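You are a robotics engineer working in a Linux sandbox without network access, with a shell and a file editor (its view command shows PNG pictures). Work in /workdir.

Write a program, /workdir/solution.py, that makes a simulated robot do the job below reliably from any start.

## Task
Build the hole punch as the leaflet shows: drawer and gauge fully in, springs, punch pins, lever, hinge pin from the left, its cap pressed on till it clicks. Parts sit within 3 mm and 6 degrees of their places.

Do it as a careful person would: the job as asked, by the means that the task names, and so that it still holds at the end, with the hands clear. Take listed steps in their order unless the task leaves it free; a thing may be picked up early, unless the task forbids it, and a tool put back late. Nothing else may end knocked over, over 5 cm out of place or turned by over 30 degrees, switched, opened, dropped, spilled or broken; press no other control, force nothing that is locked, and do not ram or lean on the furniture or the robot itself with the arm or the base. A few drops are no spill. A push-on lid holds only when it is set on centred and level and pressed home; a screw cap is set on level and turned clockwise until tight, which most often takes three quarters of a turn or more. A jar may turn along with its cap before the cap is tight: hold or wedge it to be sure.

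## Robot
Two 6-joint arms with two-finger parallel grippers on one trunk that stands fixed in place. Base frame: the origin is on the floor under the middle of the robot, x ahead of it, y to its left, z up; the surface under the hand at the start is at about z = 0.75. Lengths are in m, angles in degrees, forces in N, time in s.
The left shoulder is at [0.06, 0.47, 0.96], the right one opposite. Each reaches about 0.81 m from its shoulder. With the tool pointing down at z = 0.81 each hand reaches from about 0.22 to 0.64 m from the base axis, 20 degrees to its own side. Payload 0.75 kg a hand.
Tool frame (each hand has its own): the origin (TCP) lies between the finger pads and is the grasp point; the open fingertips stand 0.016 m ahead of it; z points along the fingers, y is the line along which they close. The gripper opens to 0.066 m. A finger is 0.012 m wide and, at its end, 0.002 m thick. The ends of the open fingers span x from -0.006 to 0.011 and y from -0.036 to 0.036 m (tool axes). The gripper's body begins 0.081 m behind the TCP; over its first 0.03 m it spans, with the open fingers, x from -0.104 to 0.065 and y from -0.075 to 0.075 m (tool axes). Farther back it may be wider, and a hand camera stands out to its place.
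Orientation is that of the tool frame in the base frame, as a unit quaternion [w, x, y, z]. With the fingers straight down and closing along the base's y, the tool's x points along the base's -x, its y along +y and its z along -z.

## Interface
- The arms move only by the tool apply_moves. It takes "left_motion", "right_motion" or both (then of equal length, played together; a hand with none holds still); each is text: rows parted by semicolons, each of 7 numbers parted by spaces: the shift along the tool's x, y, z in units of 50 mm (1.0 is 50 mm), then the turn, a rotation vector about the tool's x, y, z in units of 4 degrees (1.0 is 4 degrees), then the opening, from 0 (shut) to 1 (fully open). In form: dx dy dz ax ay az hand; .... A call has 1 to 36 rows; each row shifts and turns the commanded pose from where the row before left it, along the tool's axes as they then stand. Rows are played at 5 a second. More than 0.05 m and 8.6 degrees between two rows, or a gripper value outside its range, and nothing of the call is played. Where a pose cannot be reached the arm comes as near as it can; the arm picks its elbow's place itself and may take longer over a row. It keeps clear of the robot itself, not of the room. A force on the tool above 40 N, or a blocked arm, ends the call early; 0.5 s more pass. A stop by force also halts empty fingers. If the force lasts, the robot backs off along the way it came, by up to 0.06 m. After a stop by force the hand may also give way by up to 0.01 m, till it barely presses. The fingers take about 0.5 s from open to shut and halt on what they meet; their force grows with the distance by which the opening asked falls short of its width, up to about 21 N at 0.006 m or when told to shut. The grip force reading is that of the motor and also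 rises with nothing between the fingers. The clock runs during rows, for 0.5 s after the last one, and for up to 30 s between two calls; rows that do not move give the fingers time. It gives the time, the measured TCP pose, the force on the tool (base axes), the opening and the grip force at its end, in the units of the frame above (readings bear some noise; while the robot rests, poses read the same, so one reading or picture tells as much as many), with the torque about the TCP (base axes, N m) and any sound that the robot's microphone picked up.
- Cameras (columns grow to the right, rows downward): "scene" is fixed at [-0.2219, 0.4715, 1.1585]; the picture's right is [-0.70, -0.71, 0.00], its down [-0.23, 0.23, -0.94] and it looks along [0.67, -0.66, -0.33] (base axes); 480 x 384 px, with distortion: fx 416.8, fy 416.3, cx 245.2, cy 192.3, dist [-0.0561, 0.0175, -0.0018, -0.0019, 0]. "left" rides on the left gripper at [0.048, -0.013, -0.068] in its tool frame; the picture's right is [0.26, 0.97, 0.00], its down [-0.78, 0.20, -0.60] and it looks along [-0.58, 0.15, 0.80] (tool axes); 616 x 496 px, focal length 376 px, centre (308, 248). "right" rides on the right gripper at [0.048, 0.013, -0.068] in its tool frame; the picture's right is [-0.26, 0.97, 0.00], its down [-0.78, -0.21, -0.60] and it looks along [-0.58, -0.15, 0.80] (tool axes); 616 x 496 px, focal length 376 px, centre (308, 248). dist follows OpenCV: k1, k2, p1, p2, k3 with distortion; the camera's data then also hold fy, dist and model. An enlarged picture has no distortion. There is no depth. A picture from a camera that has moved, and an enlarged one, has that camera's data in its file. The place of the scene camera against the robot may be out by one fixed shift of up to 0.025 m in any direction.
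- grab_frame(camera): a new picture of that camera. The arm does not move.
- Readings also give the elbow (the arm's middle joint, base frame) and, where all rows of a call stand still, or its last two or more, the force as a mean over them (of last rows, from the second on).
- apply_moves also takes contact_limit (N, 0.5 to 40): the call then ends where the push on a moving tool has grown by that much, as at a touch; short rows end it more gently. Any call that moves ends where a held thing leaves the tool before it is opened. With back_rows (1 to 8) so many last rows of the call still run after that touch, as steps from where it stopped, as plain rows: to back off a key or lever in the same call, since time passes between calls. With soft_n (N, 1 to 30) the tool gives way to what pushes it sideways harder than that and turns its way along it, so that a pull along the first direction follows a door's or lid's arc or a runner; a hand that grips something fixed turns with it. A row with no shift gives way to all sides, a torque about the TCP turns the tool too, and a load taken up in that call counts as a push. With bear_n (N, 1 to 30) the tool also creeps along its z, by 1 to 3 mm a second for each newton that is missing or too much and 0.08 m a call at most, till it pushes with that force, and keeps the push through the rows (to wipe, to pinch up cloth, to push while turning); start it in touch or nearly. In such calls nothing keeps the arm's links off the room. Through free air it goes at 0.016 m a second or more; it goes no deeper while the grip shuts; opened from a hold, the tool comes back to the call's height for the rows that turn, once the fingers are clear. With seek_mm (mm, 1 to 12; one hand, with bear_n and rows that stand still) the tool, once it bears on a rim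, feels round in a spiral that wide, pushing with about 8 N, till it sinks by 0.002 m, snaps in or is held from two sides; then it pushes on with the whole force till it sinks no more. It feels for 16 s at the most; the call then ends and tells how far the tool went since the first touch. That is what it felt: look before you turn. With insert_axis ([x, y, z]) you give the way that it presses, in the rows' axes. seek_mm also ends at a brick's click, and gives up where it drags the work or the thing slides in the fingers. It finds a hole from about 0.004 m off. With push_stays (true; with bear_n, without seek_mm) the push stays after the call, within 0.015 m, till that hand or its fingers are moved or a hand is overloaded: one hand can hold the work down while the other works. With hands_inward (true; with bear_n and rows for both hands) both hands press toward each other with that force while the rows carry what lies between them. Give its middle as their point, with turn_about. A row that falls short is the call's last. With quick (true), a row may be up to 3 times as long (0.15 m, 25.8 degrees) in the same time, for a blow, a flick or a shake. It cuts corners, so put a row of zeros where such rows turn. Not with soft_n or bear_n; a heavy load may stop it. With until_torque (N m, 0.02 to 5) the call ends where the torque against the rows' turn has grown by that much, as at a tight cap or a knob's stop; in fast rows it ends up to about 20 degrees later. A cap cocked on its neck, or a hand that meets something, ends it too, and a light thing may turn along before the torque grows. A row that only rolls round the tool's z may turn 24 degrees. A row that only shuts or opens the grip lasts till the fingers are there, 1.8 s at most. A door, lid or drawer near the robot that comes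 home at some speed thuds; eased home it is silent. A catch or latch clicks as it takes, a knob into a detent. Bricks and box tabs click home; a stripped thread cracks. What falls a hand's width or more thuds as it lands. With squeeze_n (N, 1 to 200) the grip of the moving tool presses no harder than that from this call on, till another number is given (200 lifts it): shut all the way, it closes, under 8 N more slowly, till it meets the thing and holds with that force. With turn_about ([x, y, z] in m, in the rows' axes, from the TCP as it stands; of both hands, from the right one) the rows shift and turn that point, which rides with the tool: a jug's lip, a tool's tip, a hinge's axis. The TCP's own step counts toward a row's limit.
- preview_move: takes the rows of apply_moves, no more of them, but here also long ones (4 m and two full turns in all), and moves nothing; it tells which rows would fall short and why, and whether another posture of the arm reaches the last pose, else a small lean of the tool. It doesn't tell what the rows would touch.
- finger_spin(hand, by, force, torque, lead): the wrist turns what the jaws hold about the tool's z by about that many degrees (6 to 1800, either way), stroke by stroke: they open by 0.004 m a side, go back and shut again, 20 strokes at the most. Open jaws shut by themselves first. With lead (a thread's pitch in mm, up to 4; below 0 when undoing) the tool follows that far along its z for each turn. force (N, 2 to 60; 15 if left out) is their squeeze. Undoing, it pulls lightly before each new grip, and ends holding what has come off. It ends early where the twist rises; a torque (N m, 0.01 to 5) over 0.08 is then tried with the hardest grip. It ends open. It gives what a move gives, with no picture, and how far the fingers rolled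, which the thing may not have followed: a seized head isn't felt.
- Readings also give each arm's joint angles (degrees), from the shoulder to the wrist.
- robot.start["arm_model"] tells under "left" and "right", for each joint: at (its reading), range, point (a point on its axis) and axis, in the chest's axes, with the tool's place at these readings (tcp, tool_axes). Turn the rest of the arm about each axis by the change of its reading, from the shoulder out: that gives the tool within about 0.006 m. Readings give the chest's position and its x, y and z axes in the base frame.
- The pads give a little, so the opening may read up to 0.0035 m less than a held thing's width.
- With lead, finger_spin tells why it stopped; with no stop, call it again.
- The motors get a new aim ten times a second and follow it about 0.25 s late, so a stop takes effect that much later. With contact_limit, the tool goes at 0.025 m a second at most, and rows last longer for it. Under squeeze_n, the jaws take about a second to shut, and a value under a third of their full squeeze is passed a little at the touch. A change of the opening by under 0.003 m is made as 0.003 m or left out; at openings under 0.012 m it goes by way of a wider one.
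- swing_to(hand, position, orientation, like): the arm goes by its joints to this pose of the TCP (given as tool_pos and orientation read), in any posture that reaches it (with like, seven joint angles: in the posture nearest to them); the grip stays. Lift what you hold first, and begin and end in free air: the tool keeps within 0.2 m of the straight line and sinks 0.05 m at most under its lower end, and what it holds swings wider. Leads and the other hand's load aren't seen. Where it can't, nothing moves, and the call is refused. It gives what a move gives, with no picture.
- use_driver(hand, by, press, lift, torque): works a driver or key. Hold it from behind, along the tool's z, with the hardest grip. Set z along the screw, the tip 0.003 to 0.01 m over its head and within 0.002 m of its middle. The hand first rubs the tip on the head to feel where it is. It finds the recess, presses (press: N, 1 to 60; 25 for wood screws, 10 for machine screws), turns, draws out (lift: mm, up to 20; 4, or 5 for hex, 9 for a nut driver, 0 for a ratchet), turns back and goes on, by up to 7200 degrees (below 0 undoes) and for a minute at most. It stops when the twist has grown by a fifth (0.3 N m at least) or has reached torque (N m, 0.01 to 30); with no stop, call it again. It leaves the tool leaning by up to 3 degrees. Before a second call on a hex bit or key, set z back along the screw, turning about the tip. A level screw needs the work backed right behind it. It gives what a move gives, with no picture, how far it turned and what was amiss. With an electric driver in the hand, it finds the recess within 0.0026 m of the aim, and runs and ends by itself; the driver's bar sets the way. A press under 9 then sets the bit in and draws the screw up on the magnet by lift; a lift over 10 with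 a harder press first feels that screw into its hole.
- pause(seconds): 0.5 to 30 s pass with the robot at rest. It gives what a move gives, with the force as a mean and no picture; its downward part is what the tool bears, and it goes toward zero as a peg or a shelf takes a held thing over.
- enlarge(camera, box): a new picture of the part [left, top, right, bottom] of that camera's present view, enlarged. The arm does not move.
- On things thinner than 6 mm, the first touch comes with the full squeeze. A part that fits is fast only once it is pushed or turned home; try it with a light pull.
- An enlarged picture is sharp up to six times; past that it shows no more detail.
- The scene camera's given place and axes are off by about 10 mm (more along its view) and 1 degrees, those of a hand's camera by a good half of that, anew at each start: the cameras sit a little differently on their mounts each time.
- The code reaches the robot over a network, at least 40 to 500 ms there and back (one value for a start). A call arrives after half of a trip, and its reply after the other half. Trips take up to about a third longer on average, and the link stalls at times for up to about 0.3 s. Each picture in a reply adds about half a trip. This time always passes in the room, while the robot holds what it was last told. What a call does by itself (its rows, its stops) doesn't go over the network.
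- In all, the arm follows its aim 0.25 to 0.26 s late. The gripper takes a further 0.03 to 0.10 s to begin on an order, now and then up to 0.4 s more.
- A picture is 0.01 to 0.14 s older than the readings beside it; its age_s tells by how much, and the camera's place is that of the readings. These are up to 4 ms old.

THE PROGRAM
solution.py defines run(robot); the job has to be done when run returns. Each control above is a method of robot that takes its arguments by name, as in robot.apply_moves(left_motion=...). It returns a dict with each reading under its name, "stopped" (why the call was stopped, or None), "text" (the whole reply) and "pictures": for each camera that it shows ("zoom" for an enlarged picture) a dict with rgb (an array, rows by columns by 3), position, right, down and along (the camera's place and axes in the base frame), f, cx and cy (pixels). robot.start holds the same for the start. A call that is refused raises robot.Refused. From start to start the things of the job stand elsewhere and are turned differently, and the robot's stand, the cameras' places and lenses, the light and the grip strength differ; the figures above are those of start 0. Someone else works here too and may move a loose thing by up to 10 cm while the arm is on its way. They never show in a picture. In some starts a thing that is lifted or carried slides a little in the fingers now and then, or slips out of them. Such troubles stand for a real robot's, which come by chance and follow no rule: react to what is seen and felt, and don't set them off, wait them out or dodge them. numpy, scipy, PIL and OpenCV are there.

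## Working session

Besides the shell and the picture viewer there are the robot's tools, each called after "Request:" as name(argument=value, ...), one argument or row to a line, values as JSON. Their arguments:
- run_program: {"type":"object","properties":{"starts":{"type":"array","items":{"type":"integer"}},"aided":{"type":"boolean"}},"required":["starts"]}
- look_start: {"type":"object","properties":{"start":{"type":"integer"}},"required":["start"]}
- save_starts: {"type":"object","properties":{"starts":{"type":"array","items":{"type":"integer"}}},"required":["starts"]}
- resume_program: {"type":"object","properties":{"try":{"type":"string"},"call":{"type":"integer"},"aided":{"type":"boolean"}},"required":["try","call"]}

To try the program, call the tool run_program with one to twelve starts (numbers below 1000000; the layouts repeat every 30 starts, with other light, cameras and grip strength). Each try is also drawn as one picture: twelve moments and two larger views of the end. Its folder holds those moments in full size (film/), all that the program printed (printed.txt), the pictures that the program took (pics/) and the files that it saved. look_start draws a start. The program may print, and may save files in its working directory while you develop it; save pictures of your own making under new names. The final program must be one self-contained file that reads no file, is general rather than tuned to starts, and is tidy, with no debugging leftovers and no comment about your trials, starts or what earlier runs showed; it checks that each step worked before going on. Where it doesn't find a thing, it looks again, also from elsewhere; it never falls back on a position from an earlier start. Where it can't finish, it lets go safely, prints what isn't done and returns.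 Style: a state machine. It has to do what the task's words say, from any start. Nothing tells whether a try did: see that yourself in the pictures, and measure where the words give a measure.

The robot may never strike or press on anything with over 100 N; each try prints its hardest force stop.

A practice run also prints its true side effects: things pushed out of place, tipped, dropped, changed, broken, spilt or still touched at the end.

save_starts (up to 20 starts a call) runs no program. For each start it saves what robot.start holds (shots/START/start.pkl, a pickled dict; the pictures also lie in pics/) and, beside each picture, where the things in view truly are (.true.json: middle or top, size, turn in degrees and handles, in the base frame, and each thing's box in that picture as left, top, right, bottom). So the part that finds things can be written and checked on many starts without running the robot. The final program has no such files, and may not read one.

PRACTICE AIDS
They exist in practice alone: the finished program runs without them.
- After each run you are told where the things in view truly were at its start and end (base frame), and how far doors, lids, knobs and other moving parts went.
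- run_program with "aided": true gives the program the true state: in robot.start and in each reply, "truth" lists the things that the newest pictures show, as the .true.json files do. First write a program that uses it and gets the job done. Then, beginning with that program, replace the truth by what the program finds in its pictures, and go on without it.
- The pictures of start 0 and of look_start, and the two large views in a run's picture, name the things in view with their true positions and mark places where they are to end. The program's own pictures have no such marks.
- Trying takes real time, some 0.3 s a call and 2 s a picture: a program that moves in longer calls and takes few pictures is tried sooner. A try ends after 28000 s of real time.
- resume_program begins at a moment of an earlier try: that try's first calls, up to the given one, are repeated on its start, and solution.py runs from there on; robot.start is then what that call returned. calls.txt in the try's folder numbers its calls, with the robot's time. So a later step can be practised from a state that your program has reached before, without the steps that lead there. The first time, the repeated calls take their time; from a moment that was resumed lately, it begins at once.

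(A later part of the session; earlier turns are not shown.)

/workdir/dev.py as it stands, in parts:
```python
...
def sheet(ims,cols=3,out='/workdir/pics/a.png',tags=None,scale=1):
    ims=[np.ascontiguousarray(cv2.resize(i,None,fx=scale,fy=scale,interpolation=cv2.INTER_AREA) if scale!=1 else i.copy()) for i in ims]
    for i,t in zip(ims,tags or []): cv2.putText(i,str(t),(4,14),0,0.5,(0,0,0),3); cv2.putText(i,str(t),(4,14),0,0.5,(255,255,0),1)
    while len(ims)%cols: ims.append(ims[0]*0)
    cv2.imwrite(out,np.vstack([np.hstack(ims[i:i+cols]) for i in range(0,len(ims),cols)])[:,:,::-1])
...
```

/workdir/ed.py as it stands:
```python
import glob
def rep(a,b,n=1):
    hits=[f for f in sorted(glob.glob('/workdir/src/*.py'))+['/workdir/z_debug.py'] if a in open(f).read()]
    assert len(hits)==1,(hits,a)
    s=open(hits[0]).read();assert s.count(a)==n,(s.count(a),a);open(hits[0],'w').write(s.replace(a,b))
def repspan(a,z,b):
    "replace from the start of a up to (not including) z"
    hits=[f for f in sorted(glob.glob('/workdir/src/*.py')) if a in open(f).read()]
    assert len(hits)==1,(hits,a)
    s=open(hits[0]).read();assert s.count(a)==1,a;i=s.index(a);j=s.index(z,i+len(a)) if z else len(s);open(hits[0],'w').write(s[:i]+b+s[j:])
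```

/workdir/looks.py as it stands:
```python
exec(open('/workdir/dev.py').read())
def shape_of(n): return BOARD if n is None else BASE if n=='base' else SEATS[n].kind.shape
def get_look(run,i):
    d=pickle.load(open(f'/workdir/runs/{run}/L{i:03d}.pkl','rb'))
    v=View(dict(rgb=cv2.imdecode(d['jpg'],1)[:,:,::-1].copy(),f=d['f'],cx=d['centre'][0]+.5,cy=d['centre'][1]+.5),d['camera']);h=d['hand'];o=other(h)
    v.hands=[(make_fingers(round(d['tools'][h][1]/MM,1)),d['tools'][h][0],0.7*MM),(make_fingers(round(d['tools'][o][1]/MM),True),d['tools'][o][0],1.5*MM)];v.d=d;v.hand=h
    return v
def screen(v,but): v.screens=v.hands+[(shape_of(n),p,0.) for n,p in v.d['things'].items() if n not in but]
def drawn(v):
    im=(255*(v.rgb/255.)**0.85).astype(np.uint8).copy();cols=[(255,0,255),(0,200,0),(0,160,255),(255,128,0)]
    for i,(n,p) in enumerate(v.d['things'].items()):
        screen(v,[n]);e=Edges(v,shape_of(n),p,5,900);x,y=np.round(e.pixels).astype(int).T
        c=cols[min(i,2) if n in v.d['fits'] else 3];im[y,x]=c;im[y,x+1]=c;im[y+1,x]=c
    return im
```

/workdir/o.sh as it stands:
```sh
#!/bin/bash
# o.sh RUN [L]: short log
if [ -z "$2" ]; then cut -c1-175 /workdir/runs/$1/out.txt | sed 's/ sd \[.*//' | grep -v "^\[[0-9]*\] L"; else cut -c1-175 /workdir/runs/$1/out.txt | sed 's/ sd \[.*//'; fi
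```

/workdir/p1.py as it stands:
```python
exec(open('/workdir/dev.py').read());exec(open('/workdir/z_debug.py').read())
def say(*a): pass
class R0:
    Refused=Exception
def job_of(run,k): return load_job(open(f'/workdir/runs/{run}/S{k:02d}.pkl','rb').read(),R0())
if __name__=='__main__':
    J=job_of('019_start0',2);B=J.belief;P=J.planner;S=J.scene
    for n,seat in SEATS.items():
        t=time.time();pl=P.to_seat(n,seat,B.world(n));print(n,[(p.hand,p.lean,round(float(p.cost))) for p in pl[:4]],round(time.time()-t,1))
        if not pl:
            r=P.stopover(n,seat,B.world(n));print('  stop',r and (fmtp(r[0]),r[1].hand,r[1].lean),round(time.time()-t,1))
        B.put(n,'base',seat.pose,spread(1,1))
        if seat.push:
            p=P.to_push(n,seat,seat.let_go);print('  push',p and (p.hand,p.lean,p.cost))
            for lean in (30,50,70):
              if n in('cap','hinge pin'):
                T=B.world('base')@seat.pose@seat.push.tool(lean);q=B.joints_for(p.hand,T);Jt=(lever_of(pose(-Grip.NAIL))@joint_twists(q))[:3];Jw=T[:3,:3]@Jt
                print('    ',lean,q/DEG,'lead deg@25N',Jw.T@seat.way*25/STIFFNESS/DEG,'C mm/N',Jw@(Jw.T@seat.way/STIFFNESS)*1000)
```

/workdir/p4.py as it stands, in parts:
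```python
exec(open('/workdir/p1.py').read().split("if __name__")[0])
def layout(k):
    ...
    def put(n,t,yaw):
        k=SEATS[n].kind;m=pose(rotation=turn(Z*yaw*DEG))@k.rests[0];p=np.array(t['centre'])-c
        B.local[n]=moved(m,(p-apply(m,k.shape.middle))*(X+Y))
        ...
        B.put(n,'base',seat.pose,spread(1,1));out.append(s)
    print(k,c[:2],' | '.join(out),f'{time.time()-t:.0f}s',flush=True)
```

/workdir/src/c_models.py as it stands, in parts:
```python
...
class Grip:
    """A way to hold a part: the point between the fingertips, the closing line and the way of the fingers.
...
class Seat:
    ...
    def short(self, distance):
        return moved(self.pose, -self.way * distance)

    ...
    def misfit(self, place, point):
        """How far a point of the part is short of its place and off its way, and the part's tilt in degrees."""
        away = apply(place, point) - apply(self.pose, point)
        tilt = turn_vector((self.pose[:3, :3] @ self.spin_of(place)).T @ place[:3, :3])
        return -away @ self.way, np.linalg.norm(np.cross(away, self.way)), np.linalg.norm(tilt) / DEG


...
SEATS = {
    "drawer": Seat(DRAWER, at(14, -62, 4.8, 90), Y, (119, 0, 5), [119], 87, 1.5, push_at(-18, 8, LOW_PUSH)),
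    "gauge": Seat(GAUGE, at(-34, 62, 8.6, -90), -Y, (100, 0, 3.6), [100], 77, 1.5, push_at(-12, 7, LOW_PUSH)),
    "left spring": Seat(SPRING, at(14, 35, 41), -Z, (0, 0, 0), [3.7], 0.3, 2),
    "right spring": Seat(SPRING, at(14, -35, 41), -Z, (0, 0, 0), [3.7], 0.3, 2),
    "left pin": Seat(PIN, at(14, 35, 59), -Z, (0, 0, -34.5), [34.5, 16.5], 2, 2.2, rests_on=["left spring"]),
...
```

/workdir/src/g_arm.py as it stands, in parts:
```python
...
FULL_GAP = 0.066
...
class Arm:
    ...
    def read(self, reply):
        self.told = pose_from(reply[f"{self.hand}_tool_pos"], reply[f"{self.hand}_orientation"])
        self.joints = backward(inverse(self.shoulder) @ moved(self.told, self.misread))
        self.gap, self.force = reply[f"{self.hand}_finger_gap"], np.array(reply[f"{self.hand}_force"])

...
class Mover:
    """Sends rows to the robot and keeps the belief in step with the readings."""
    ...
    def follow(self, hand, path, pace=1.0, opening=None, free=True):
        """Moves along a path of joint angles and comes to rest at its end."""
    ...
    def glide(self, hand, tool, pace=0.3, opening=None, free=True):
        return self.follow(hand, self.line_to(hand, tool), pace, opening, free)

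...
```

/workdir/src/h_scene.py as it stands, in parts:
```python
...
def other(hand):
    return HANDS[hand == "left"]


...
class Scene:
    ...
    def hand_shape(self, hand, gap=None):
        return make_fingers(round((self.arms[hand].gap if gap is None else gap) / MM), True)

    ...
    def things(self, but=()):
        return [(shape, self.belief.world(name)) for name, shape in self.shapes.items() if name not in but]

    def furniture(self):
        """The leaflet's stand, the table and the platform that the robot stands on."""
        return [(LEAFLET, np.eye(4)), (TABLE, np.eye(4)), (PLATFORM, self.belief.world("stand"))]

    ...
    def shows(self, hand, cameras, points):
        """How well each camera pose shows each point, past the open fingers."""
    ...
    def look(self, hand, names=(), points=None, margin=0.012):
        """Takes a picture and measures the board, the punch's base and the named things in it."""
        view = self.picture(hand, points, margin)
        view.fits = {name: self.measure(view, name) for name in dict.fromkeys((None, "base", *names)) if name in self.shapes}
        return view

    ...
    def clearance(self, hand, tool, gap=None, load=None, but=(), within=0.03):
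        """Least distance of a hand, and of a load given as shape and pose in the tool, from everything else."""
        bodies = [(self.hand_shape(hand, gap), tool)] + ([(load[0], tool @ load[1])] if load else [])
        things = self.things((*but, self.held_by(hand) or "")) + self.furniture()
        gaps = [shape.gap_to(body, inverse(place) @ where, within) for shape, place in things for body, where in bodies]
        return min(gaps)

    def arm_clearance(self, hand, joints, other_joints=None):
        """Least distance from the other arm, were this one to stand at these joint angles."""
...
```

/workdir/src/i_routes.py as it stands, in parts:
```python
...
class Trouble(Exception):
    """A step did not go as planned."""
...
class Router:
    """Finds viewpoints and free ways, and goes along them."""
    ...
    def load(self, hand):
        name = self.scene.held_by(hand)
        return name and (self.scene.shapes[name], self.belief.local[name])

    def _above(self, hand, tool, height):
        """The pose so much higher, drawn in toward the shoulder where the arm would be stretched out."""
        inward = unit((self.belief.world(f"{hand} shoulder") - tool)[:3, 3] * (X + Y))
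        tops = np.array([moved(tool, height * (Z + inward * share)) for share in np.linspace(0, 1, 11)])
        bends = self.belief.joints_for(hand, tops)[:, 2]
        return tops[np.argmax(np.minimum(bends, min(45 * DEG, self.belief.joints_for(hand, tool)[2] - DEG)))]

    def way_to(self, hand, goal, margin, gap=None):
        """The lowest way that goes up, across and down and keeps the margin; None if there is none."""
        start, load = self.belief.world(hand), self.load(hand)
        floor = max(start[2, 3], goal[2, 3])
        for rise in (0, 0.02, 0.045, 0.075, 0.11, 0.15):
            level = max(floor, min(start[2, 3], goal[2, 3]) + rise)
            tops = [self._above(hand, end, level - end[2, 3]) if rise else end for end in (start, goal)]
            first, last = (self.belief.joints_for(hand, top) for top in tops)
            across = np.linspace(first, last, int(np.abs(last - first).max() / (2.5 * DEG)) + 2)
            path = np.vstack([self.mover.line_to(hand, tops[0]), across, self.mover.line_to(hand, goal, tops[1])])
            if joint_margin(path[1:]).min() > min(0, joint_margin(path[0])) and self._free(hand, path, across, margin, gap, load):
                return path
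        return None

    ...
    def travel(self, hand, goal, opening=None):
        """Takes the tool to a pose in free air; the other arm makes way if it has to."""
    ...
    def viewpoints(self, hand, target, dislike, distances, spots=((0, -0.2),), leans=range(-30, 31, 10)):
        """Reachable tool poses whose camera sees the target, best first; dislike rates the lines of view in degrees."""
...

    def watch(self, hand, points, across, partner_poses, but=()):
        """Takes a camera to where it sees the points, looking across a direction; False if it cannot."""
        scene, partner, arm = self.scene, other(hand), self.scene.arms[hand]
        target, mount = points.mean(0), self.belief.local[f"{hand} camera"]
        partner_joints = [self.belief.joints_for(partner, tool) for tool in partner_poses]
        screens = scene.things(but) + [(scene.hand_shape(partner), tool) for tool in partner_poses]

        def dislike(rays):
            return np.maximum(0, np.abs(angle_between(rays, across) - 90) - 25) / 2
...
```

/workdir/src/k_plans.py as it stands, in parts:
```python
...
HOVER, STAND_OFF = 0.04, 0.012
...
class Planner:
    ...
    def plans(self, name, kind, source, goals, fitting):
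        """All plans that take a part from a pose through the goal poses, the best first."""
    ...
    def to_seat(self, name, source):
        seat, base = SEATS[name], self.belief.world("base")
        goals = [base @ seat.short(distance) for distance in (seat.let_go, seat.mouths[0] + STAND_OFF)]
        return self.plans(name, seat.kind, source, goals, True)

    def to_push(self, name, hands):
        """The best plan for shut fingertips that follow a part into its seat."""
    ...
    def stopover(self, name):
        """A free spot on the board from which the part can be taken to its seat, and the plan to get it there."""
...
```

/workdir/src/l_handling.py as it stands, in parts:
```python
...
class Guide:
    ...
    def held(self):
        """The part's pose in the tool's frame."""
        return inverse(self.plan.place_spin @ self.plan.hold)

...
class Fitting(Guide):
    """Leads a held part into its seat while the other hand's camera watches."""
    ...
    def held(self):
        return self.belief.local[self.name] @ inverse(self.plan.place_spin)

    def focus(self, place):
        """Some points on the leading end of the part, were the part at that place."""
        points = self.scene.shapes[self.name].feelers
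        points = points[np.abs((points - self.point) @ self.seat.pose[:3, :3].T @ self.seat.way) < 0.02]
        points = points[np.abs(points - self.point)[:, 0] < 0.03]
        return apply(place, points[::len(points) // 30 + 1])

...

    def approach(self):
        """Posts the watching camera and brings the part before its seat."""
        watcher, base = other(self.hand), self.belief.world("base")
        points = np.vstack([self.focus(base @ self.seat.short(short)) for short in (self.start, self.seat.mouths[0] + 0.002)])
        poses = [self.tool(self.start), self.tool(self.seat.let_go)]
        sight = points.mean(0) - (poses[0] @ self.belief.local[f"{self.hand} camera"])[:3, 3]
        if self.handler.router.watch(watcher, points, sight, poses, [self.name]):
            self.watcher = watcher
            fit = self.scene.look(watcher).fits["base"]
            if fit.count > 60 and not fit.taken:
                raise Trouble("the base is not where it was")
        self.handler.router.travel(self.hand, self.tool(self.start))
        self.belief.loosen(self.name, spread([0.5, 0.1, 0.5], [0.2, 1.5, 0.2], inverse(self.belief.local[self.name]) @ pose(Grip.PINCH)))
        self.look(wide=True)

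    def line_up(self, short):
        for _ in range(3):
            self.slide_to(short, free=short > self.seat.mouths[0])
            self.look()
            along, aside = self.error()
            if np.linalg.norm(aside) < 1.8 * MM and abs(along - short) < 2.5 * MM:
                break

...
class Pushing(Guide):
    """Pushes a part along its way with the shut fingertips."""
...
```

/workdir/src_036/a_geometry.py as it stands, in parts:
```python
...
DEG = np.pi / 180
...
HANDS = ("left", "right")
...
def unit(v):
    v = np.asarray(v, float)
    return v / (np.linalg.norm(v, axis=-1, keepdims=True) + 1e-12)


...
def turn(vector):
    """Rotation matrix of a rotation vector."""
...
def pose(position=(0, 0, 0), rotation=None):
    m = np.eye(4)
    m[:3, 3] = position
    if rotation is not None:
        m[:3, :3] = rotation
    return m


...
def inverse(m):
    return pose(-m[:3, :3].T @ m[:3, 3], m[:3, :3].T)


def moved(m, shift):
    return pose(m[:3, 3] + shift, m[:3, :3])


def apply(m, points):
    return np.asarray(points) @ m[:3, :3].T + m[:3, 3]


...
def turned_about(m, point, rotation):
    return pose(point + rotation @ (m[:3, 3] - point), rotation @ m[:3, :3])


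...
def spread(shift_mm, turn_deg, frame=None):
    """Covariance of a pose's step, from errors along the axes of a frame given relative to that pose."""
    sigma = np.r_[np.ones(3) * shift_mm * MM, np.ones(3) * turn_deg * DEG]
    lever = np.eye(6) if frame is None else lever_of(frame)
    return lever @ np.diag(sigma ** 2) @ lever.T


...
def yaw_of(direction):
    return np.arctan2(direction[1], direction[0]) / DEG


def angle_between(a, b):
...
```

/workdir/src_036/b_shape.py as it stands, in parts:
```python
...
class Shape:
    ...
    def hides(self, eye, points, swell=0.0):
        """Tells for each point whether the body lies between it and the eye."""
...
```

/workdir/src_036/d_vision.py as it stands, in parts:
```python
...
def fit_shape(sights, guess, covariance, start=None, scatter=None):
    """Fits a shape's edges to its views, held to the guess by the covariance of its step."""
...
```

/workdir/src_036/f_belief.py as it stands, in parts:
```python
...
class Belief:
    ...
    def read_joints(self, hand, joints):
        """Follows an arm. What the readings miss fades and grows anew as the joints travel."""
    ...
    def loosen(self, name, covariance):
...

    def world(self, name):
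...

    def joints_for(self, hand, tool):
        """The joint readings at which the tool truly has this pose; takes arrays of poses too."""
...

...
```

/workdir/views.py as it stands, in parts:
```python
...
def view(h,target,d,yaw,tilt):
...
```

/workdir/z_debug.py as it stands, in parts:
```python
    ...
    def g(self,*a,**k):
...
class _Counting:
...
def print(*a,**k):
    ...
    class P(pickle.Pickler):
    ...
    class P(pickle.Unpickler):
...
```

```bash
cd /workdir; cat > e2.py <<'EOF'
from ed import *
repspan('''    def watch(self, hand, points, across''',None,'''    def posts(self, hand, points, way, partner_poses, but, beside):
        """Tool poses, best first, whose camera sees the points across a way, and from another side than a given line of view."""
        scene, partner, arm = self.scene, other(hand), self.scene.arms[hand]
        target, mount = points.mean(0), self.belief.local[f"{hand} camera"]
        partner_joints = [self.belief.joints_for(partner, tool) for tool in partner_poses]
        screens = scene.things(but) + scene.furniture() + [(scene.hand_shape(partner), tool) for tool in partner_poses]

        def dislike(rays):
            along = np.maximum(0, np.abs(angle_between(rays, way) - 90) - 25)
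            if beside is None:
                return along / 2
            return along / 4 + np.maximum(0, np.abs(angle_between(np.cross(rays, way), np.cross(beside, way)) - 90) - 40) / 2

        def hidden(tool):
            eye = (tool @ mount)[:3, 3]
            return np.any([shape.hides(apply(inverse(place), eye), apply(inverse(place), points)) for shape, place in screens], 0)

        spots = ((0, -0.2), (0, -0.38), (-0.35, -0.35), (0.35, -0.35))
        tools, angles, costs = self.viewpoints(hand, target, dislike, (0.19, 0.23, 0.27, 0.32), spots, range(-20, 51, 10))
        if arm.opening == FULL_GAP and not self.load(hand):
            here = self.belief.world(hand)
            sight = target - (here @ mount)[:3, 3]
            tools, angles = np.concatenate([[here], tools]), np.vstack([arm.joints, angles])
            costs = np.r_[dislike(sight) + (np.linalg.norm(sight) - 0.19) * 100, costs]
        shown = scene.shows(hand, tools @ mount, points)
        costs = costs + 60 * (1 - shown.mean(1))
        queue = [(costs[k], k, False) for k in np.flatnonzero((shown.mean(1) > 0.5) & (tools[:, 2, 3] > 0.06))]
        heapq.heapify(queue)
        while queue:
            cost, k, rated = heapq.heappop(queue)
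            if not rated:
                covered = hidden(tools[k])
                if (shown[k] * ~covered).mean() > 0.25:
                    heapq.heappush(queue, (cost + 50 * covered.mean(), k, True))
            elif scene.clearance(hand, tools[k], FULL_GAP) > 0.02:
                if all(scene.arm_clearance(hand, angles[k], joints) > 0.04 for joints in partner_joints):
                    yield tools[k]

    def watch(self, hand, points, way, partner_poses, but=(), beside=None):
        """Takes a camera to the best post that it can get to. Gives whether there is one."""
        for tool in itertools.islice(self.posts(hand, points, way, partner_poses, but, beside), 60):
            if np.array_equal(tool, self.belief.world(hand)):
                return True
            path = self.way_to(hand, tool, 0.015, FULL_GAP)
            if path is not None:
                return not self.mover.follow(hand, path, 0.9, FULL_GAP)
        return False
''')
rep("    def _above(self, hand","    def above(self, hand")
rep("self._above(","self.above(",3)
repspan('''    def approach(self):''','''    def line_up(''','''    def check_base(self, hand):
        fit = self.scene.look(hand).fits["base"]
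        if fit.count > 60 and not fit.taken:
            raise Trouble("the base is not where it was")

    def approach(self):
        """Brings the part over the base, posts the watching camera and lowers the part before its seat."""
        router, watcher = self.handler.router, other(self.hand)
        height = max(0.02, 0.09 - apply(self.seat.short(self.start), self.point)[2])
        router.travel(self.hand, router.above(self.hand, self.tool(self.start), height))
        self.check_base(self.hand)
        base, poses = self.belief.world("base"), [self.tool(self.start), self.tool(self.seat.let_go)]
        points = np.vstack([self.focus(base @ self.seat.short(short)) for short in (self.start, self.seat.mouths[0] + 0.002)])
        sight = points.mean(0) - (poses[0] @ self.belief.local[f"{self.hand} camera"])[:3, 3]
        if router.watch(watcher, points, base[:3, :3] @ self.seat.way, poses, [self.name], sight):
            self.watcher = watcher
            self.check_base(watcher)
        router.travel(self.hand, self.tool(self.start))
        self.belief.loosen(self.name, spread([0.5, 0.1, 0.5], [0.2, 1.5, 0.2], inverse(self.held()) @ pose(Grip.PINCH)))
        self.look(wide=True)

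''')
rep("inverse(self.held()) @ pose(Grip.PINCH)","inverse(self.belief.local[self.name]) @ pose(Grip.PINCH)")
EOF
python3 e2.py; cat > p5.py <<'EOF'
exec(open('/workdir/p4.py').read().split("if __name__")[0].replace("exec(open('/workdir/p1.py').read().split(\"","#") if 0 else '')
_s=open('/workdir/p4.py').read();exec(_s[:_s.rindex("if __name__")])
def fake_follow(M,hand,path,pace=1,opening=None,free=True):
    A=M.arms[hand];A.joints=np.array(path[-1]);M.belief.read_joints(hand,A.joints)
    if opening is not None: A.opening=A.gap=opening
Mover.follow=fake_follow
def describe(J,F,h,ok,pts,way,sight=None):
    if not ok: return 'NONE'
    c=J.belief.world(h+' camera')[:3,3];r=pts.mean(0)-c
    s=f"{np.linalg.norm(r)*100:.0f}cm w{abs(angle_between(r,way)-90):.0f}"
    if sight is not None: s+=f" a{90-abs(angle_between(np.cross(r,way),np.cross(sight,way))-90):.0f}"
    return s
_w=Router.watch
def w(R,h,pts,way,poses,but=(),beside=None):
    ok=_w(R,h,pts,way,poses,but,beside);R.last=describe(J,None,h,ok,pts,way,beside);return ok
Router.watch=w
Fitting.check_base=lambda *a:None;Fitting.look=lambda *a,**k:None
for k in map(int,sys.argv[1:]):
    J,c=layout(k);B=J.belief;P=J.planner;out=[];t=time.time();S=J.scene
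    for n,seat in SEATS.items():
        pl=P.to_seat(n,B.world(n))
        s=n[0]+n.split()[-1][:2]+':'
        if not pl:
            r=P.stopover(n)
            s+='(NONE)' if r is None else 'v'
            if r: B.local[n]=r[0];pl=P.to_seat(n,B.world(n))
        if pl:
            p=pl[0];h=p.hand;s+=f'{h[0]}{p.lean} '
            try:
                J.router.travel(h,moved(B.world(n)@p.pick_spin@p.hold,Z*HOVER),p.opening)
                B.put(n,h,inverse(p.hold),spread(1,1));J.handler.plans[n]=p;S.arms[h].gap=p.grip.width-.001;S.arms[h].opening=0
                F=Fitting(J.handler,n);F.approach();s+=J.router.last
                J.mover.glide(h,moved(F.tool(seat.let_go),Z*.03),opening=p.release)
            except Trouble as e: s+=f'TROUBLE {e}'
        B.put(n,'base',seat.short(seat.let_go),spread(1,1))
        if seat.push:
            p=P.to_push(n,HANDS)
            if not p: s+=' PNONE'
            else:
                try: F=Pushing(J.handler,n,p);J.router.travel(p.hand,F.tool(seat.let_go+.012),0.);B.put(n,'base',seat.pose,spread(1,1));J.mover.glide(p.hand,F.tool(.012))
                except Trouble as e: s+=f' PTROUBLE {e}'
        B.put(n,'base',seat.pose,spread(1,1));out.append(s)
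    print(k,c[:2],'|'.join(out),f'{time.time()-t:.0f}s',flush=True)
EOF
sed -i 1d p5.py; (python3 p5.py 0 5 18 23 1 2 > p5a.txt 2>&1 &) ; python3 p5.py 3 4 6 7 8 9 ; sleep 20; cat p5a.txt
```

```text
3 [ 0.33 -0.05] ddr:r20 27cm w14 a42|gga:l20 32cm w39 a40|lsp:l20 23cm w15 a63|rsp:l20 23cm w15 a33|lpi:r20 27cm w25 a49|rpi:r20 27cm w25 a78|lle:l20 23cm w15 a75|hpi:vl20 32cm w35 a16|cca:r20 27cm w55 a15 22s
4 [ 0.38 -0.05] ddr:r20 27cm w14 a42|gga:l20 32cm w39 a40|lsp:l20 27cm w25 a63|rsp:l28 23cm w25 a32|lpi:r20 27cm w25 a49|rpi:r20 32cm w15 a3|lle:l28 23cm w15 a90|hpi:vl20 32cm w35 a16|cca:r20 27cm w55 a15 25s
6 [ 0.38 -0.1 ] ddr:r20 27cm w14 a42|gga:l20 32cm w39 a40|lsp:l28 23cm w15 a46|rsp:l36 19cm w26 a19|lpi:r20 27cm w25 a49|rpi:r20 32cm w15 a3|lle:vr12 27cm w15 a27|hpi:vl20 27cm w20 a61|cca:r20 27cm w8 a63 31s
7 [0.38 0.  ] ddr:r20 27cm w14 a42|gga:l20 32cm w41 a36|lsp:l20 27cm w25 a78|rsp:l20 23cm w15 a63|lpi:r20 27cm w25 a49|rpi:r20 23cm w25 a76|lle:l12 23cm w15 a88|hpi:vl20 27cm w6 a62|cca:r20 27cm w55 a15 23s
8 [ 0.33 -0.1 ] ddr:r20 27cm w14 a42|gga:l20 32cm w14 a45|lsp:l20 23cm w15 a48|rsp:r20 27cm w15 a3|lpi:r20 23cm w15 a63|rpi:r20 NONE|lle:vr12 27cm w15 a87|hpi:vl20 27cm w20 a61|cca:r20 27cm w8 a63 38s
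9 [0.42 0.05] ddr:r20 27cm w14 a42|gga:l20 27cm w55 a17|lsp:l20 27cm w25 a87|rsp:l20 23cm w15 a63|lpi:r36 23cm w25 a47|rpi:r28 23cm w25 a60|lle:l12 23cm w15 a88|hpi:vl20 23cm w8 a62|cca:r28 27cm w45 a19 25s
0 [ 0.38 -0.05] ddr:r12 27cm w7 a53|gga:l20 32cm w39 a40|lsp:l20 27cm w25 a63|rsp:l28 23cm w25 a32|lpi:r20 27cm w25 a49|rpi:r20 32cm w15 a3|lle:l28 23cm w15 a90|hpi:vl20 32cm w35 a16|cca:r20 27cm w55 a15 24s
5 [ 0.33 -0.15] ddr:r12 27cm w20 a42|gga:l20 32cm w14 a45|lsp:r28 27cm w35 a78|rsp:r20 32cm w15 a18|lpi:r20 30cm w14 a1|rpi:r20 32cm w15 a32|lle:vr12 27cm w25 a78|hpi:vl20 27cm w20 a61|cca:r20 23cm w22 a62 33s
18 [0.42 0.05] ddr:r20 27cm w14 a42|gga:l20 27cm w55 a17|lsp:l20 27cm w25 a87|rsp:l20 23cm w15 a63|lpi:r36 23cm w25 a47|rpi:r28 23cm w25 a60|lle:l12 23cm w15 a88|hpi:vl20 23cm w8 a62|cca:r28 27cm w45 a19 25s
23 [0.33 0.  ] ddr:r12 27cm w20 a42|gga:l20 32cm w39 a40|lsp:l20 23cm w15 a47|rsp:l20 27cm w24 a61|lpi:r20 23cm w15 a34|rpi:r20 23cm w15 a78|lle:l12 23cm w15 a77|hpi:vl20 32cm w35 a16|cca:r20 27cm w55 a15 22s
1 [ 0.33 -0.05] ddr:r20 27cm w14 a42|gga:l20 32cm w39 a40|lsp:l20 23cm w15 a63|rsp:l20 23cm w15 a33|lpi:r20 27cm w25 a49|rpi:r20 27cm w25 a78|lle:l20 23cm w15 a75|hpi:vl20 32cm w35 a16|cca:r20 27cm w55 a15 23s
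2 [0.42 0.05] ddr:r20 27cm w14 a42|gga:l20 27cm w55 a17|lsp:l20 27cm w25 a87|rsp:l20 23cm w15 a63|lpi:r36 23cm w25 a47|rpi:r28 23cm w25 a60|lle:l12 23cm w15 a88|hpi:vl20 23cm w8 a62|cca:r28 27cm w45 a19 25s
```

```bash
cd /workdir; python3 - <<'EOF'
s=open('p5.py').read()
s=s.replace("""    if sight is not None: s+=""","""    s+=f" from{yaw_of(-r):.0f}"
    if sight is not None: s+=""").replace("s+=J.router.last","s+=J.router.last+f' own{yaw_of(F.tool(0)[:3,0]):.0f} c{p.cost:.0f}'").replace("out.append(s)","out+=[s]*(seat.way[2]<0 and n!='lever')")
open('p6.py','w').write(s)
EOF
(python3 p6.py 0 5 23 > p5a.txt 2>&1 &) ; python3 p6.py 6 8 7; sleep 5; cat p5a.txt
```

```text
Traceback (most recent call last):
  File "/workdir/p6.py", line 42, in <module>
    B.put(n,'base',seat.pose,spread(1,1));out+=[s]*(seat.way[2]<0 and n!='lever')
                                               ~~~^^~~~~~~~~~~~~~~~~~~~~~~~~~~~~~
TypeError: can't multiply sequence by non-int of type 'numpy.bool'Traceback (most recent call last):
  File "/workdir/p6.py", line 42, in <module>
    B.put(n,'base',seat.pose,spread(1,1));out+=[s]*(seat.way[2]<0 and n!='lever')
                                               ~~~^^~~~~~~~~~~~~~~~~~~~~~~~~~~~~~
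TypeError: can't multiply sequence by non-int of type 'numpy.bool'
```

```bash
cd /workdir; sed -i "s/\[s\]\*(seat.way\[2\]<0 and n!='lever')/[s]*int(seat.way[2]<0 and n!='lever')/" p6.py; (python3 p6.py 0 5 23 > p5a.txt 2>&1 &) ; python3 p6.py 6 8 7; sleep 5; cat p5a.txt
```

```text
6 [ 0.38 -0.1 ] lsp:l28 23cm w15 from-51 a46 own165 c18|rsp:l36 19cm w26 from-69 a19 own120 c33|lpi:r20 27cm w25 from112 a49 own-105 c8|rpi:r20 32cm w15 from157 a3 own165 c8 31s
8 [ 0.33 -0.1 ] lsp:l20 23cm w15 from-51 a48 own165 c13|rsp:r20 27cm w15 from142 a3 own150 c18|lpi:r20 23cm w15 from67 a63 own-165 c8|rpi:r20 NONE own165 c8 38s
7 [0.38 0.  ] lsp:l20 27cm w25 from-67 a78 own180 c10|rsp:l20 23cm w15 from-81 a63 own150 c13|lpi:r20 27cm w25 from97 a49 own-120 c8|rpi:r20 23cm w25 from65 a76 own180 c9 22s
0 [ 0.38 -0.05] lsp:l20 27cm w25 from-52 a63 own180 c11|rsp:l28 23cm w25 from-82 a32 own120 c15|lpi:r20 27cm w25 from97 a49 own-120 c9|rpi:r20 32cm w15 from157 a3 own165 c8 24s
5 [ 0.33 -0.15] lsp:r28 27cm w35 from68 a78 own180 c16|rsp:r20 32cm w15 from157 a18 own150 c18|lpi:r20 30cm w14 from170 a1 own180 c9|rpi:r20 32cm w15 from142 a32 own120 c8 33s
23 [0.33 0.  ] lsp:l20 23cm w15 from-51 a47 own165 c22|rsp:l20 27cm w24 from-79 a61 own150 c16|lpi:r20 23cm w15 from82 a34 own-120 c8|rpi:r20 23cm w15 from52 a78 own165 c9 23s
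```

```bash
cd /workdir; cat > p7.py <<'EOF'
_s=open('/workdir/p5.py').read();exec(_s[:_s.rindex("for k in map")])
J,c=layout(int(sys.argv[1]));B=J.belief;P=J.planner;S=J.scene;name=sys.argv[2]
for n,seat in SEATS.items():
    if n==name: break
    B.put(n,'base',seat.pose,spread(1,1))
p=P.to_seat(n,B.world(n))[0];h=p.hand;w=other(h)
B.put(n,h,inverse(p.hold),spread(1,1));J.handler.plans[n]=p;S.arms[h].gap=p.grip.width-.001
F=Fitting(J.handler,n);poses=[F.tool(F.start),F.tool(seat.let_go)];base=B.world('base')
pts=np.vstack([F.focus(base@seat.short(s)) for s in (F.start,seat.mouths[0]+.002)]);tg=pts.mean(0)
spots=((0,-0.2),(0,-0.38),(-0.35,-0.35),(0.35,-0.35))
tools,ang,cost=J.router.viewpoints(w,tg,lambda r:0*r[:,0],(0.19,0.23,0.27,0.32),spots,range(-20,51,10))
m=B.local[w+' camera'];r=(tools@m)[:,:3,3]-tg;az=np.round(np.arctan2(r[:,1],r[:,0])/DEG/15)*15;el=np.arcsin(unit(r)[:,2])/DEG
screens=S.things([n])+S.furniture()+[(S.hand_shape(h),t) for t in poses];sh=S.shows(w,tools@m,pts).mean(1)
for a in np.unique(az):
    I=np.flatnonzero((az==a)&(el<55)&(sh>.5)&(tools[:,2,3]>.06));row=[]
    for k in I[:40]:
        eye=(tools[k]@m)[:3,3];hid=np.any([s.hides(apply(inverse(p_),eye),apply(inverse(p_),pts)) for s,p_ in screens],0).mean()
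        row.append((hid,S.clearance(w,tools[k],FULL_GAP),min(S.arm_clearance(w,ang[k],B.joints_for(h,t)) for t in poses),el[k]))
    row=np.array(row).reshape(-1,4);ok=(row[:,0]<.6)&(row[:,1]>.02)&(row[:,2]>.04)
    print(a,len(I),'unhidden',(row[:,0]<.6).sum(),'clear',(row[:,1]>.02).sum(),'arm',(row[:,2]>.04).sum(),'ok',ok.sum(),'el',row[:,3].min(initial=99).round(),row[ok][:2].round(2).tolist())
EOF
python3 p7.py 0 "right pin"; python3 p7.py 8 "right pin"
```

```text
-180.0 20 unhidden 9 clear 20 arm 4 ok 3 el 15.0 [[0.55, 0.03, 0.05, 25.28], [0.24, 0.03, 0.05, 15.36]]
-165.0 7 unhidden 4 clear 7 arm 1 ok 1 el 26.0 [[0.52, 0.03, 0.05, 25.67]]
30.0 0 unhidden 0 clear 0 arm 0 ok 0 el 99.0 []
45.0 0 unhidden 0 clear 0 arm 0 ok 0 el 99.0 []
60.0 16 unhidden 0 clear 15 arm 10 ok 0 el 15.0 []
75.0 37 unhidden 0 clear 36 arm 15 ok 0 el 15.0 []
90.0 50 unhidden 0 clear 39 arm 4 ok 0 el 15.0 []
105.0 52 unhidden 0 clear 39 arm 3 ok 0 el 15.0 []
120.0 41 unhidden 0 clear 40 arm 4 ok 0 el 25.0 []
135.0 48 unhidden 5 clear 40 arm 1 ok 0 el 15.0 []
150.0 48 unhidden 3 clear 40 arm 0 ok 0 el 15.0 []
165.0 51 unhidden 4 clear 40 arm 1 ok 0 el 15.0 []
180.0 22 unhidden 0 clear 22 arm 2 ok 0 el 26.0 []
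-180.0 0 unhidden 0 clear 0 arm 0 ok 0 el 99.0 []
30.0 0 unhidden 0 clear 0 arm 0 ok 0 el 99.0 []
60.0 16 unhidden 0 clear 15 arm 10 ok 0 el 15.0 []
75.0 37 unhidden 0 clear 36 arm 16 ok 0 el 15.0 []
90.0 45 unhidden 0 clear 39 arm 9 ok 0 el 15.0 []
105.0 42 unhidden 0 clear 40 arm 5 ok 0 el 25.0 []
120.0 43 unhidden 0 clear 40 arm 3 ok 0 el 25.0 []
135.0 47 unhidden 6 clear 40 arm 1 ok 0 el 15.0 []
150.0 46 unhidden 6 clear 40 arm 0 ok 0 el 15.0 []
165.0 43 unhidden 6 clear 40 arm 5 ok 2 el 15.0 [[0.0, 0.03, 0.05, 15.36], [0.55, 0.03, 0.04, 24.66]]
180.0 12 unhidden 0 clear 12 arm 2 ok 0 el 26.0 []
```

```bash
cd /workdir; cat > e3.py <<'EOF'
from ed import *
rep("[(scene.hand_shape(partner), tool) for tool in partner_poses]","[(scene.hand_shape(partner), partner_poses[0])]")
rep('''        base, poses = self.belief.world("base"), [self.tool(self.start), self.tool(self.seat.let_go)]
        points = np.vstack([self.focus(base @ self.seat.short(short)) for short in (self.start, self.seat.mouths[0] + 0.002)])
''','''        base, before = self.belief.world("base"), self.seat.mouths[0] + 0.004
        poses = [self.tool(short) for short in (before, self.start, self.seat.let_go)]
        points = self.focus(base @ self.seat.short(before), 0.01)
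''')
rep('''    def focus(self, place):''','''    def focus(self, place, length=0.02):''')
rep("@ self.seat.way) < 0.02]","@ self.seat.way) < length]")
EOF
python3 e3.py; (python3 p6.py 0 5 23 > p5a.txt 2>&1 &) ; python3 p6.py 6 8 7; sleep 5; cat p5a.txt
```

```text
6 [ 0.38 -0.1 ] lsp:l28 23cm w15 from-51 a47 own165 c18|rsp:l36 23cm w25 from-97 a46 own120 c33|lpi:r20 27cm w35 from125 a62 own-105 c8|rpi:r20 23cm w15 from82 a72 own165 c8 26s
8 [ 0.33 -0.1 ] lsp:l20 27cm w25 from-52 a48 own165 c13|rsp:r20 27cm w15 from97 a42 own150 c18|lpi:r20 23cm w15 from97 a87 own-165 c8|rpi:r20 30cm w12 from95 a59 own165 c8 26s
7 [0.38 0.  ] lsp:l20 27cm w25 from-82 a87 own180 c10|rsp:l20 27cm w24 from-79 a61 own150 c13|lpi:r20 27cm w35 from125 a77 own-120 c8|rpi:r20 27cm w25 from97 a72 own180 c9 33s
0 [ 0.38 -0.05] lsp:l20 27cm w25 from-52 a63 own180 c11|rsp:l28 23cm w15 from-96 a47 own120 c15|lpi:r20 27cm w35 from125 a77 own-120 c9|rpi:r20 23cm w15 from82 a72 own165 c8 33s
5 [ 0.33 -0.15] lsp:r28 23cm w15 from67 a77 own180 c16|rsp:r20 27cm w15 from97 a42 own150 c18|lpi:r20 23cm w15 from97 a72 own180 c9|rpi:r20 27cm w15 from67 a43 own120 c8 27s
23 [0.33 0.  ] lsp:l20 23cm w15 from-51 a47 own165 c22|rsp:l20 27cm w24 from-79 a61 own150 c16|lpi:r20 27cm w35 from125 a77 own-120 c8|rpi:r20 23cm w15 from82 a72 own165 c9 29s
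```

```bash
cd /workdir; cat > t1.py <<'EOF'
exec(open('/workdir/looks.py').read())
import re
def trial(run,i,n):
    v=get_look(run,i);screen(v,[n]);seat=SEATS[n];g=v.d['things']['base']@seat.pose;sh=seat.kind.shape;t=time.time()
    f0=fit_shape([(v,sh)],v.d['things'][n],spread(1.5,3,pose(sh.middle)))
    R=[]
    for tip,yaw in itertools.product((20,40,60),range(0,360,45)):
        axis=turn(Z*yaw*DEG)@X;s=turned_about(g,g[:3,3]+np.cross(axis,Z)*0.003+Z*.001,turn(axis*tip*DEG));s=moved(s,Z*.002)
        f=fit_shape([(v,sh)],s,spread(2,8,pose(sh.middle)));R.append(f)
    f=max(R,key=lambda f:f.support*(f.count>.7*f0.count))
    print(run,i,n,f'{f0.support:.2f}/{f0.count} best {f.support:.2f}/{f.count}',np.array(seat.misfit(inverse(v.d['things']['base'])@f.pose,seat.mark))*[1e3,1e3,1],f'{time.time()-t:.1f}s')
    v.d['things'][n]=f.pose;return drawn(v)
ims=[trial('036_start5',i,'left spring') for i in (90,92,94,96,100)]
ims+=[trial('036_start18',i,'left spring') for i in (88,90)]
sheet(ims,4,scale=.6)
EOF
python3 t1.py
```

```text
036_start5 90 left spring 0.45/158 best 0.51/126 [-1.395  5.705 66.46 ] 1.4s
036_start5 92 left spring 0.56/133 best 0.63/108 [ 1.826  4.237 22.589] 1.3s
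036_start5 94 left spring 0.37/128 best 0.60/93 [ 0.595  3.928 46.685] 1.2s
036_start5 96 left spring 0.36/136 best 0.54/97 [ 1.082  3.849 48.523] 1.2s
036_start5 100 left spring 0.28/139 best 0.43/164 [ 2.606  4.816 26.906] 1.3s
036_start18 88 left spring 0.65/148 best 0.62/130 [ 2.854  2.33  19.901] 1.4s
036_start18 90 left spring 0.59/78 best 0.57/61 [-1.723  8.411 58.518] 0.7s
```

View /workdir/pics/a.png

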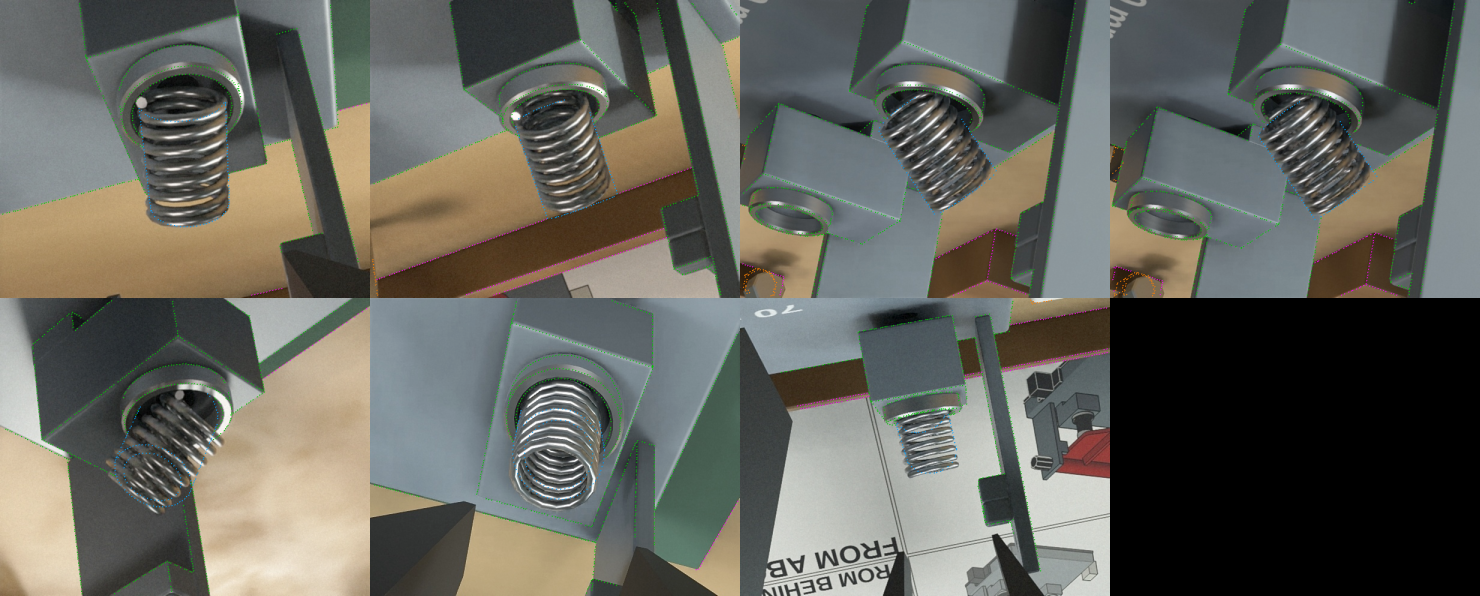

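```bash
cd /workdir; cat > t1.py <<'EOF'
exec(open('/workdir/looks.py').read())
def trial(run,I,n):
    V=[get_look(run,i) for i in I]
    for v in V:
        screen(v,[n]);d=V[0].d['things']['base']@inverse(v.d['things']['base']);v.camera=d@v.camera;v.screens=[(s,d@p,w) for s,p,w in v.screens]
    v=V[0];seat=SEATS[n];g=v.d['things']['base']@seat.pose;sh=seat.kind.shape;t=time.time();S=[(v,sh) for v in V]
    f0=fit_shape(S,g,spread(1.5,3,pose(sh.middle)))
    R=[]
    for tip,yaw in itertools.product((25,50),range(0,360,45)):
        axis=turn(Z*yaw*DEG)@X;s=moved(turned_about(g,g[:3,3]+Z*.002,turn(axis*tip*DEG)),Z*.003)
        R.append(fit_shape(S,s,spread(2,10,pose(sh.middle))))
    R.sort(key=lambda f:-f.support)
    print(run,I,n,f'{f0.support:.2f}/{f0.count}',*[f"| {f.support:.2f}/{f.count} {np.round(np.array(seat.misfit(inverse(v.d['things']['base'])@f.pose,seat.mark))*[1e3,1e3,1],1)}" for f in R[:2]],f'{time.time()-t:.1f}s')
for I in ((90,92),(90,94),(92,94),(94,100),(90,100),(90,92,94,100)): trial('036_start5',I,'left spring')
trial('036_start18',(88,90),'left spring')
EOF
python3 t1.py; for r in 036_start0 036_start18; do ./o.sh $r L | sed -n '/check .* spring (/,/examine/p' | cut -c1-130; done
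```

```text
036_start5 (90, 92) left spring 0.38/310 | 0.58/231 [ 0.2  3.1 52.8] | 0.53/161 [-1.   4.5 34.4] 1.6s
036_start5 (90, 94) left spring 0.39/281 | 0.49/225 [ 0.2  3.  55.8] | 0.46/271 [ 1.1  3.  28.1] 1.7s
036_start5 (92, 94) left spring 0.43/277 | 0.57/213 [ 0.1  3.  55. ] | 0.49/217 [ 0.5  3.5 25.3] 1.7s
036_start5 (94, 100) left spring 0.35/267 | 0.45/195 [-0.   2.9 54. ] | 0.38/233 [ 0.4  2.8 21.9] 1.7s
036_start5 (90, 100) left spring 0.35/295 | 0.48/214 [ 0.   3.6 52.5] | 0.42/291 [ 0.2  1.8 24. ] 1.7s
036_start5 (90, 92, 94, 100) left spring 0.35/562 | 0.46/428 [ 0.   3.2 52.9] | 0.38/543 [ 1.   2.8 24.3] 2.5s
036_start18 (88, 90) left spring 0.67/200 | 0.52/169 [-0.9  6.3 55. ] | 0.49/212 [-1.3  2.9 21.8] 1.3s
[238] ==== S27 check left spring ('left', 20) cpu 99 t 574.6
[239] L94 left z1.0 board:0.99/117(0.2,0.0d) base:0.78/490(0.2,0.1d) left spring:0.77/57(1.6,0.8d)
[240] L95 left z3.1 board:0.99/43(0.0,0.0d) base:0.70/490(0.1,0.0d) left spring:0.73/158(0.5,1.3d)
[241] L96 right z1.0 board:0.84/490(0.1,0.0d) base:0.82/420(0.1,0.0d) left spring:0.79/23(0.0,0.0d)
[242] L97 right z5.0 board:0.87/305(0.1,0.0d) base:0.82/490(0.0,0.0d) left spring:0.69/95(0.2,0.1d)
[242] examine left spring True [-0.53  1.    0.7 ]
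[270] ==== S31 check right spring ('left', 28) cpu 103 t 637.3
[271] L111 left z1.0 board:0.98/247(0.3,0.1d) base:0.81/374(0.1,0.1d) right spring:0.76/57(0.5,1.7d)
[272] L112 left z3.0 board:0.99/46(0.0,0.0d) base:0.65/490(0.0,0.1d) right spring:0.67/162(0.8,0.9d)
[273] watch left True [-81.67  86.35 164.03]
[274] L113 left z1.0 board:0.92/320(0.3,0.1d) base:0.80/490(0.2,0.0d) right spring:0.75/31(0.1,0.0d)
[275] L114 left z5.0 board:0.99/40(0.0,0.0d) base:0.67/490(0.2,0.1d) right spring:0.67/146(0.2,0.1d)
[275] examine right spring True [0.59 1.08 1.75]
[191] ==== S17 check left spring ('left', 20) cpu 87 t 373.9
[192] L87 left z1.0 board:0.97/126(0.2,0.1d) base:0.76/490(0.2,0.1d) left spring:0.70/56(0.6,1.3d)
[193] L88 left z3.1 board:0.99/26(0.1,0.0d) base:0.72/490(0.1,0.1d) left spring:0.65/152(0.8,1.3d)
[194] L89 right z1.0 board:0.74/490(0.1,0.0d) base:0.74/289(0.1,0.0d) left spring:0.66/19(0.7,0.1d)
[195] L90 right z5.0 board:0.76/167(0.0,0.0d) base:0.79/461(0.0,0.0d) left spring:0.52/90(0.4,0.4d)
[195] examine left spring True [-0.02  0.81  2.17]
[223] ==== S21 check right spring ('left', 20) cpu 93 t 428.3
[224] L104 left z1.0 board:0.98/205(0.1,0.1d) base:0.73/490(0.3,0.0d) right spring:0.71/55(1.8,0.1d)
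[225] L105 left z3.1 board:0.99/77(0.0,0.0d) base:0.68/490(0.1,0.1d) right spring:0.67/155(0.3,2.3d)
[226] watch left True [-109.86   56.91  164.69]
[227] L106 left z1.0 board:0.91/339(0.1,0.1d) base:0.81/490(0.1,0.1d) right spring:0.71/32(0.1,0.0d)
[228] L107 left z5.0 board:0.99/69(0.0,0.0d) base:0.72/490(0.2,0.1d) right spring:0.68/142(0.9,1.2d)
[228] examine right spring True [-1.12  1.    1.53]
```

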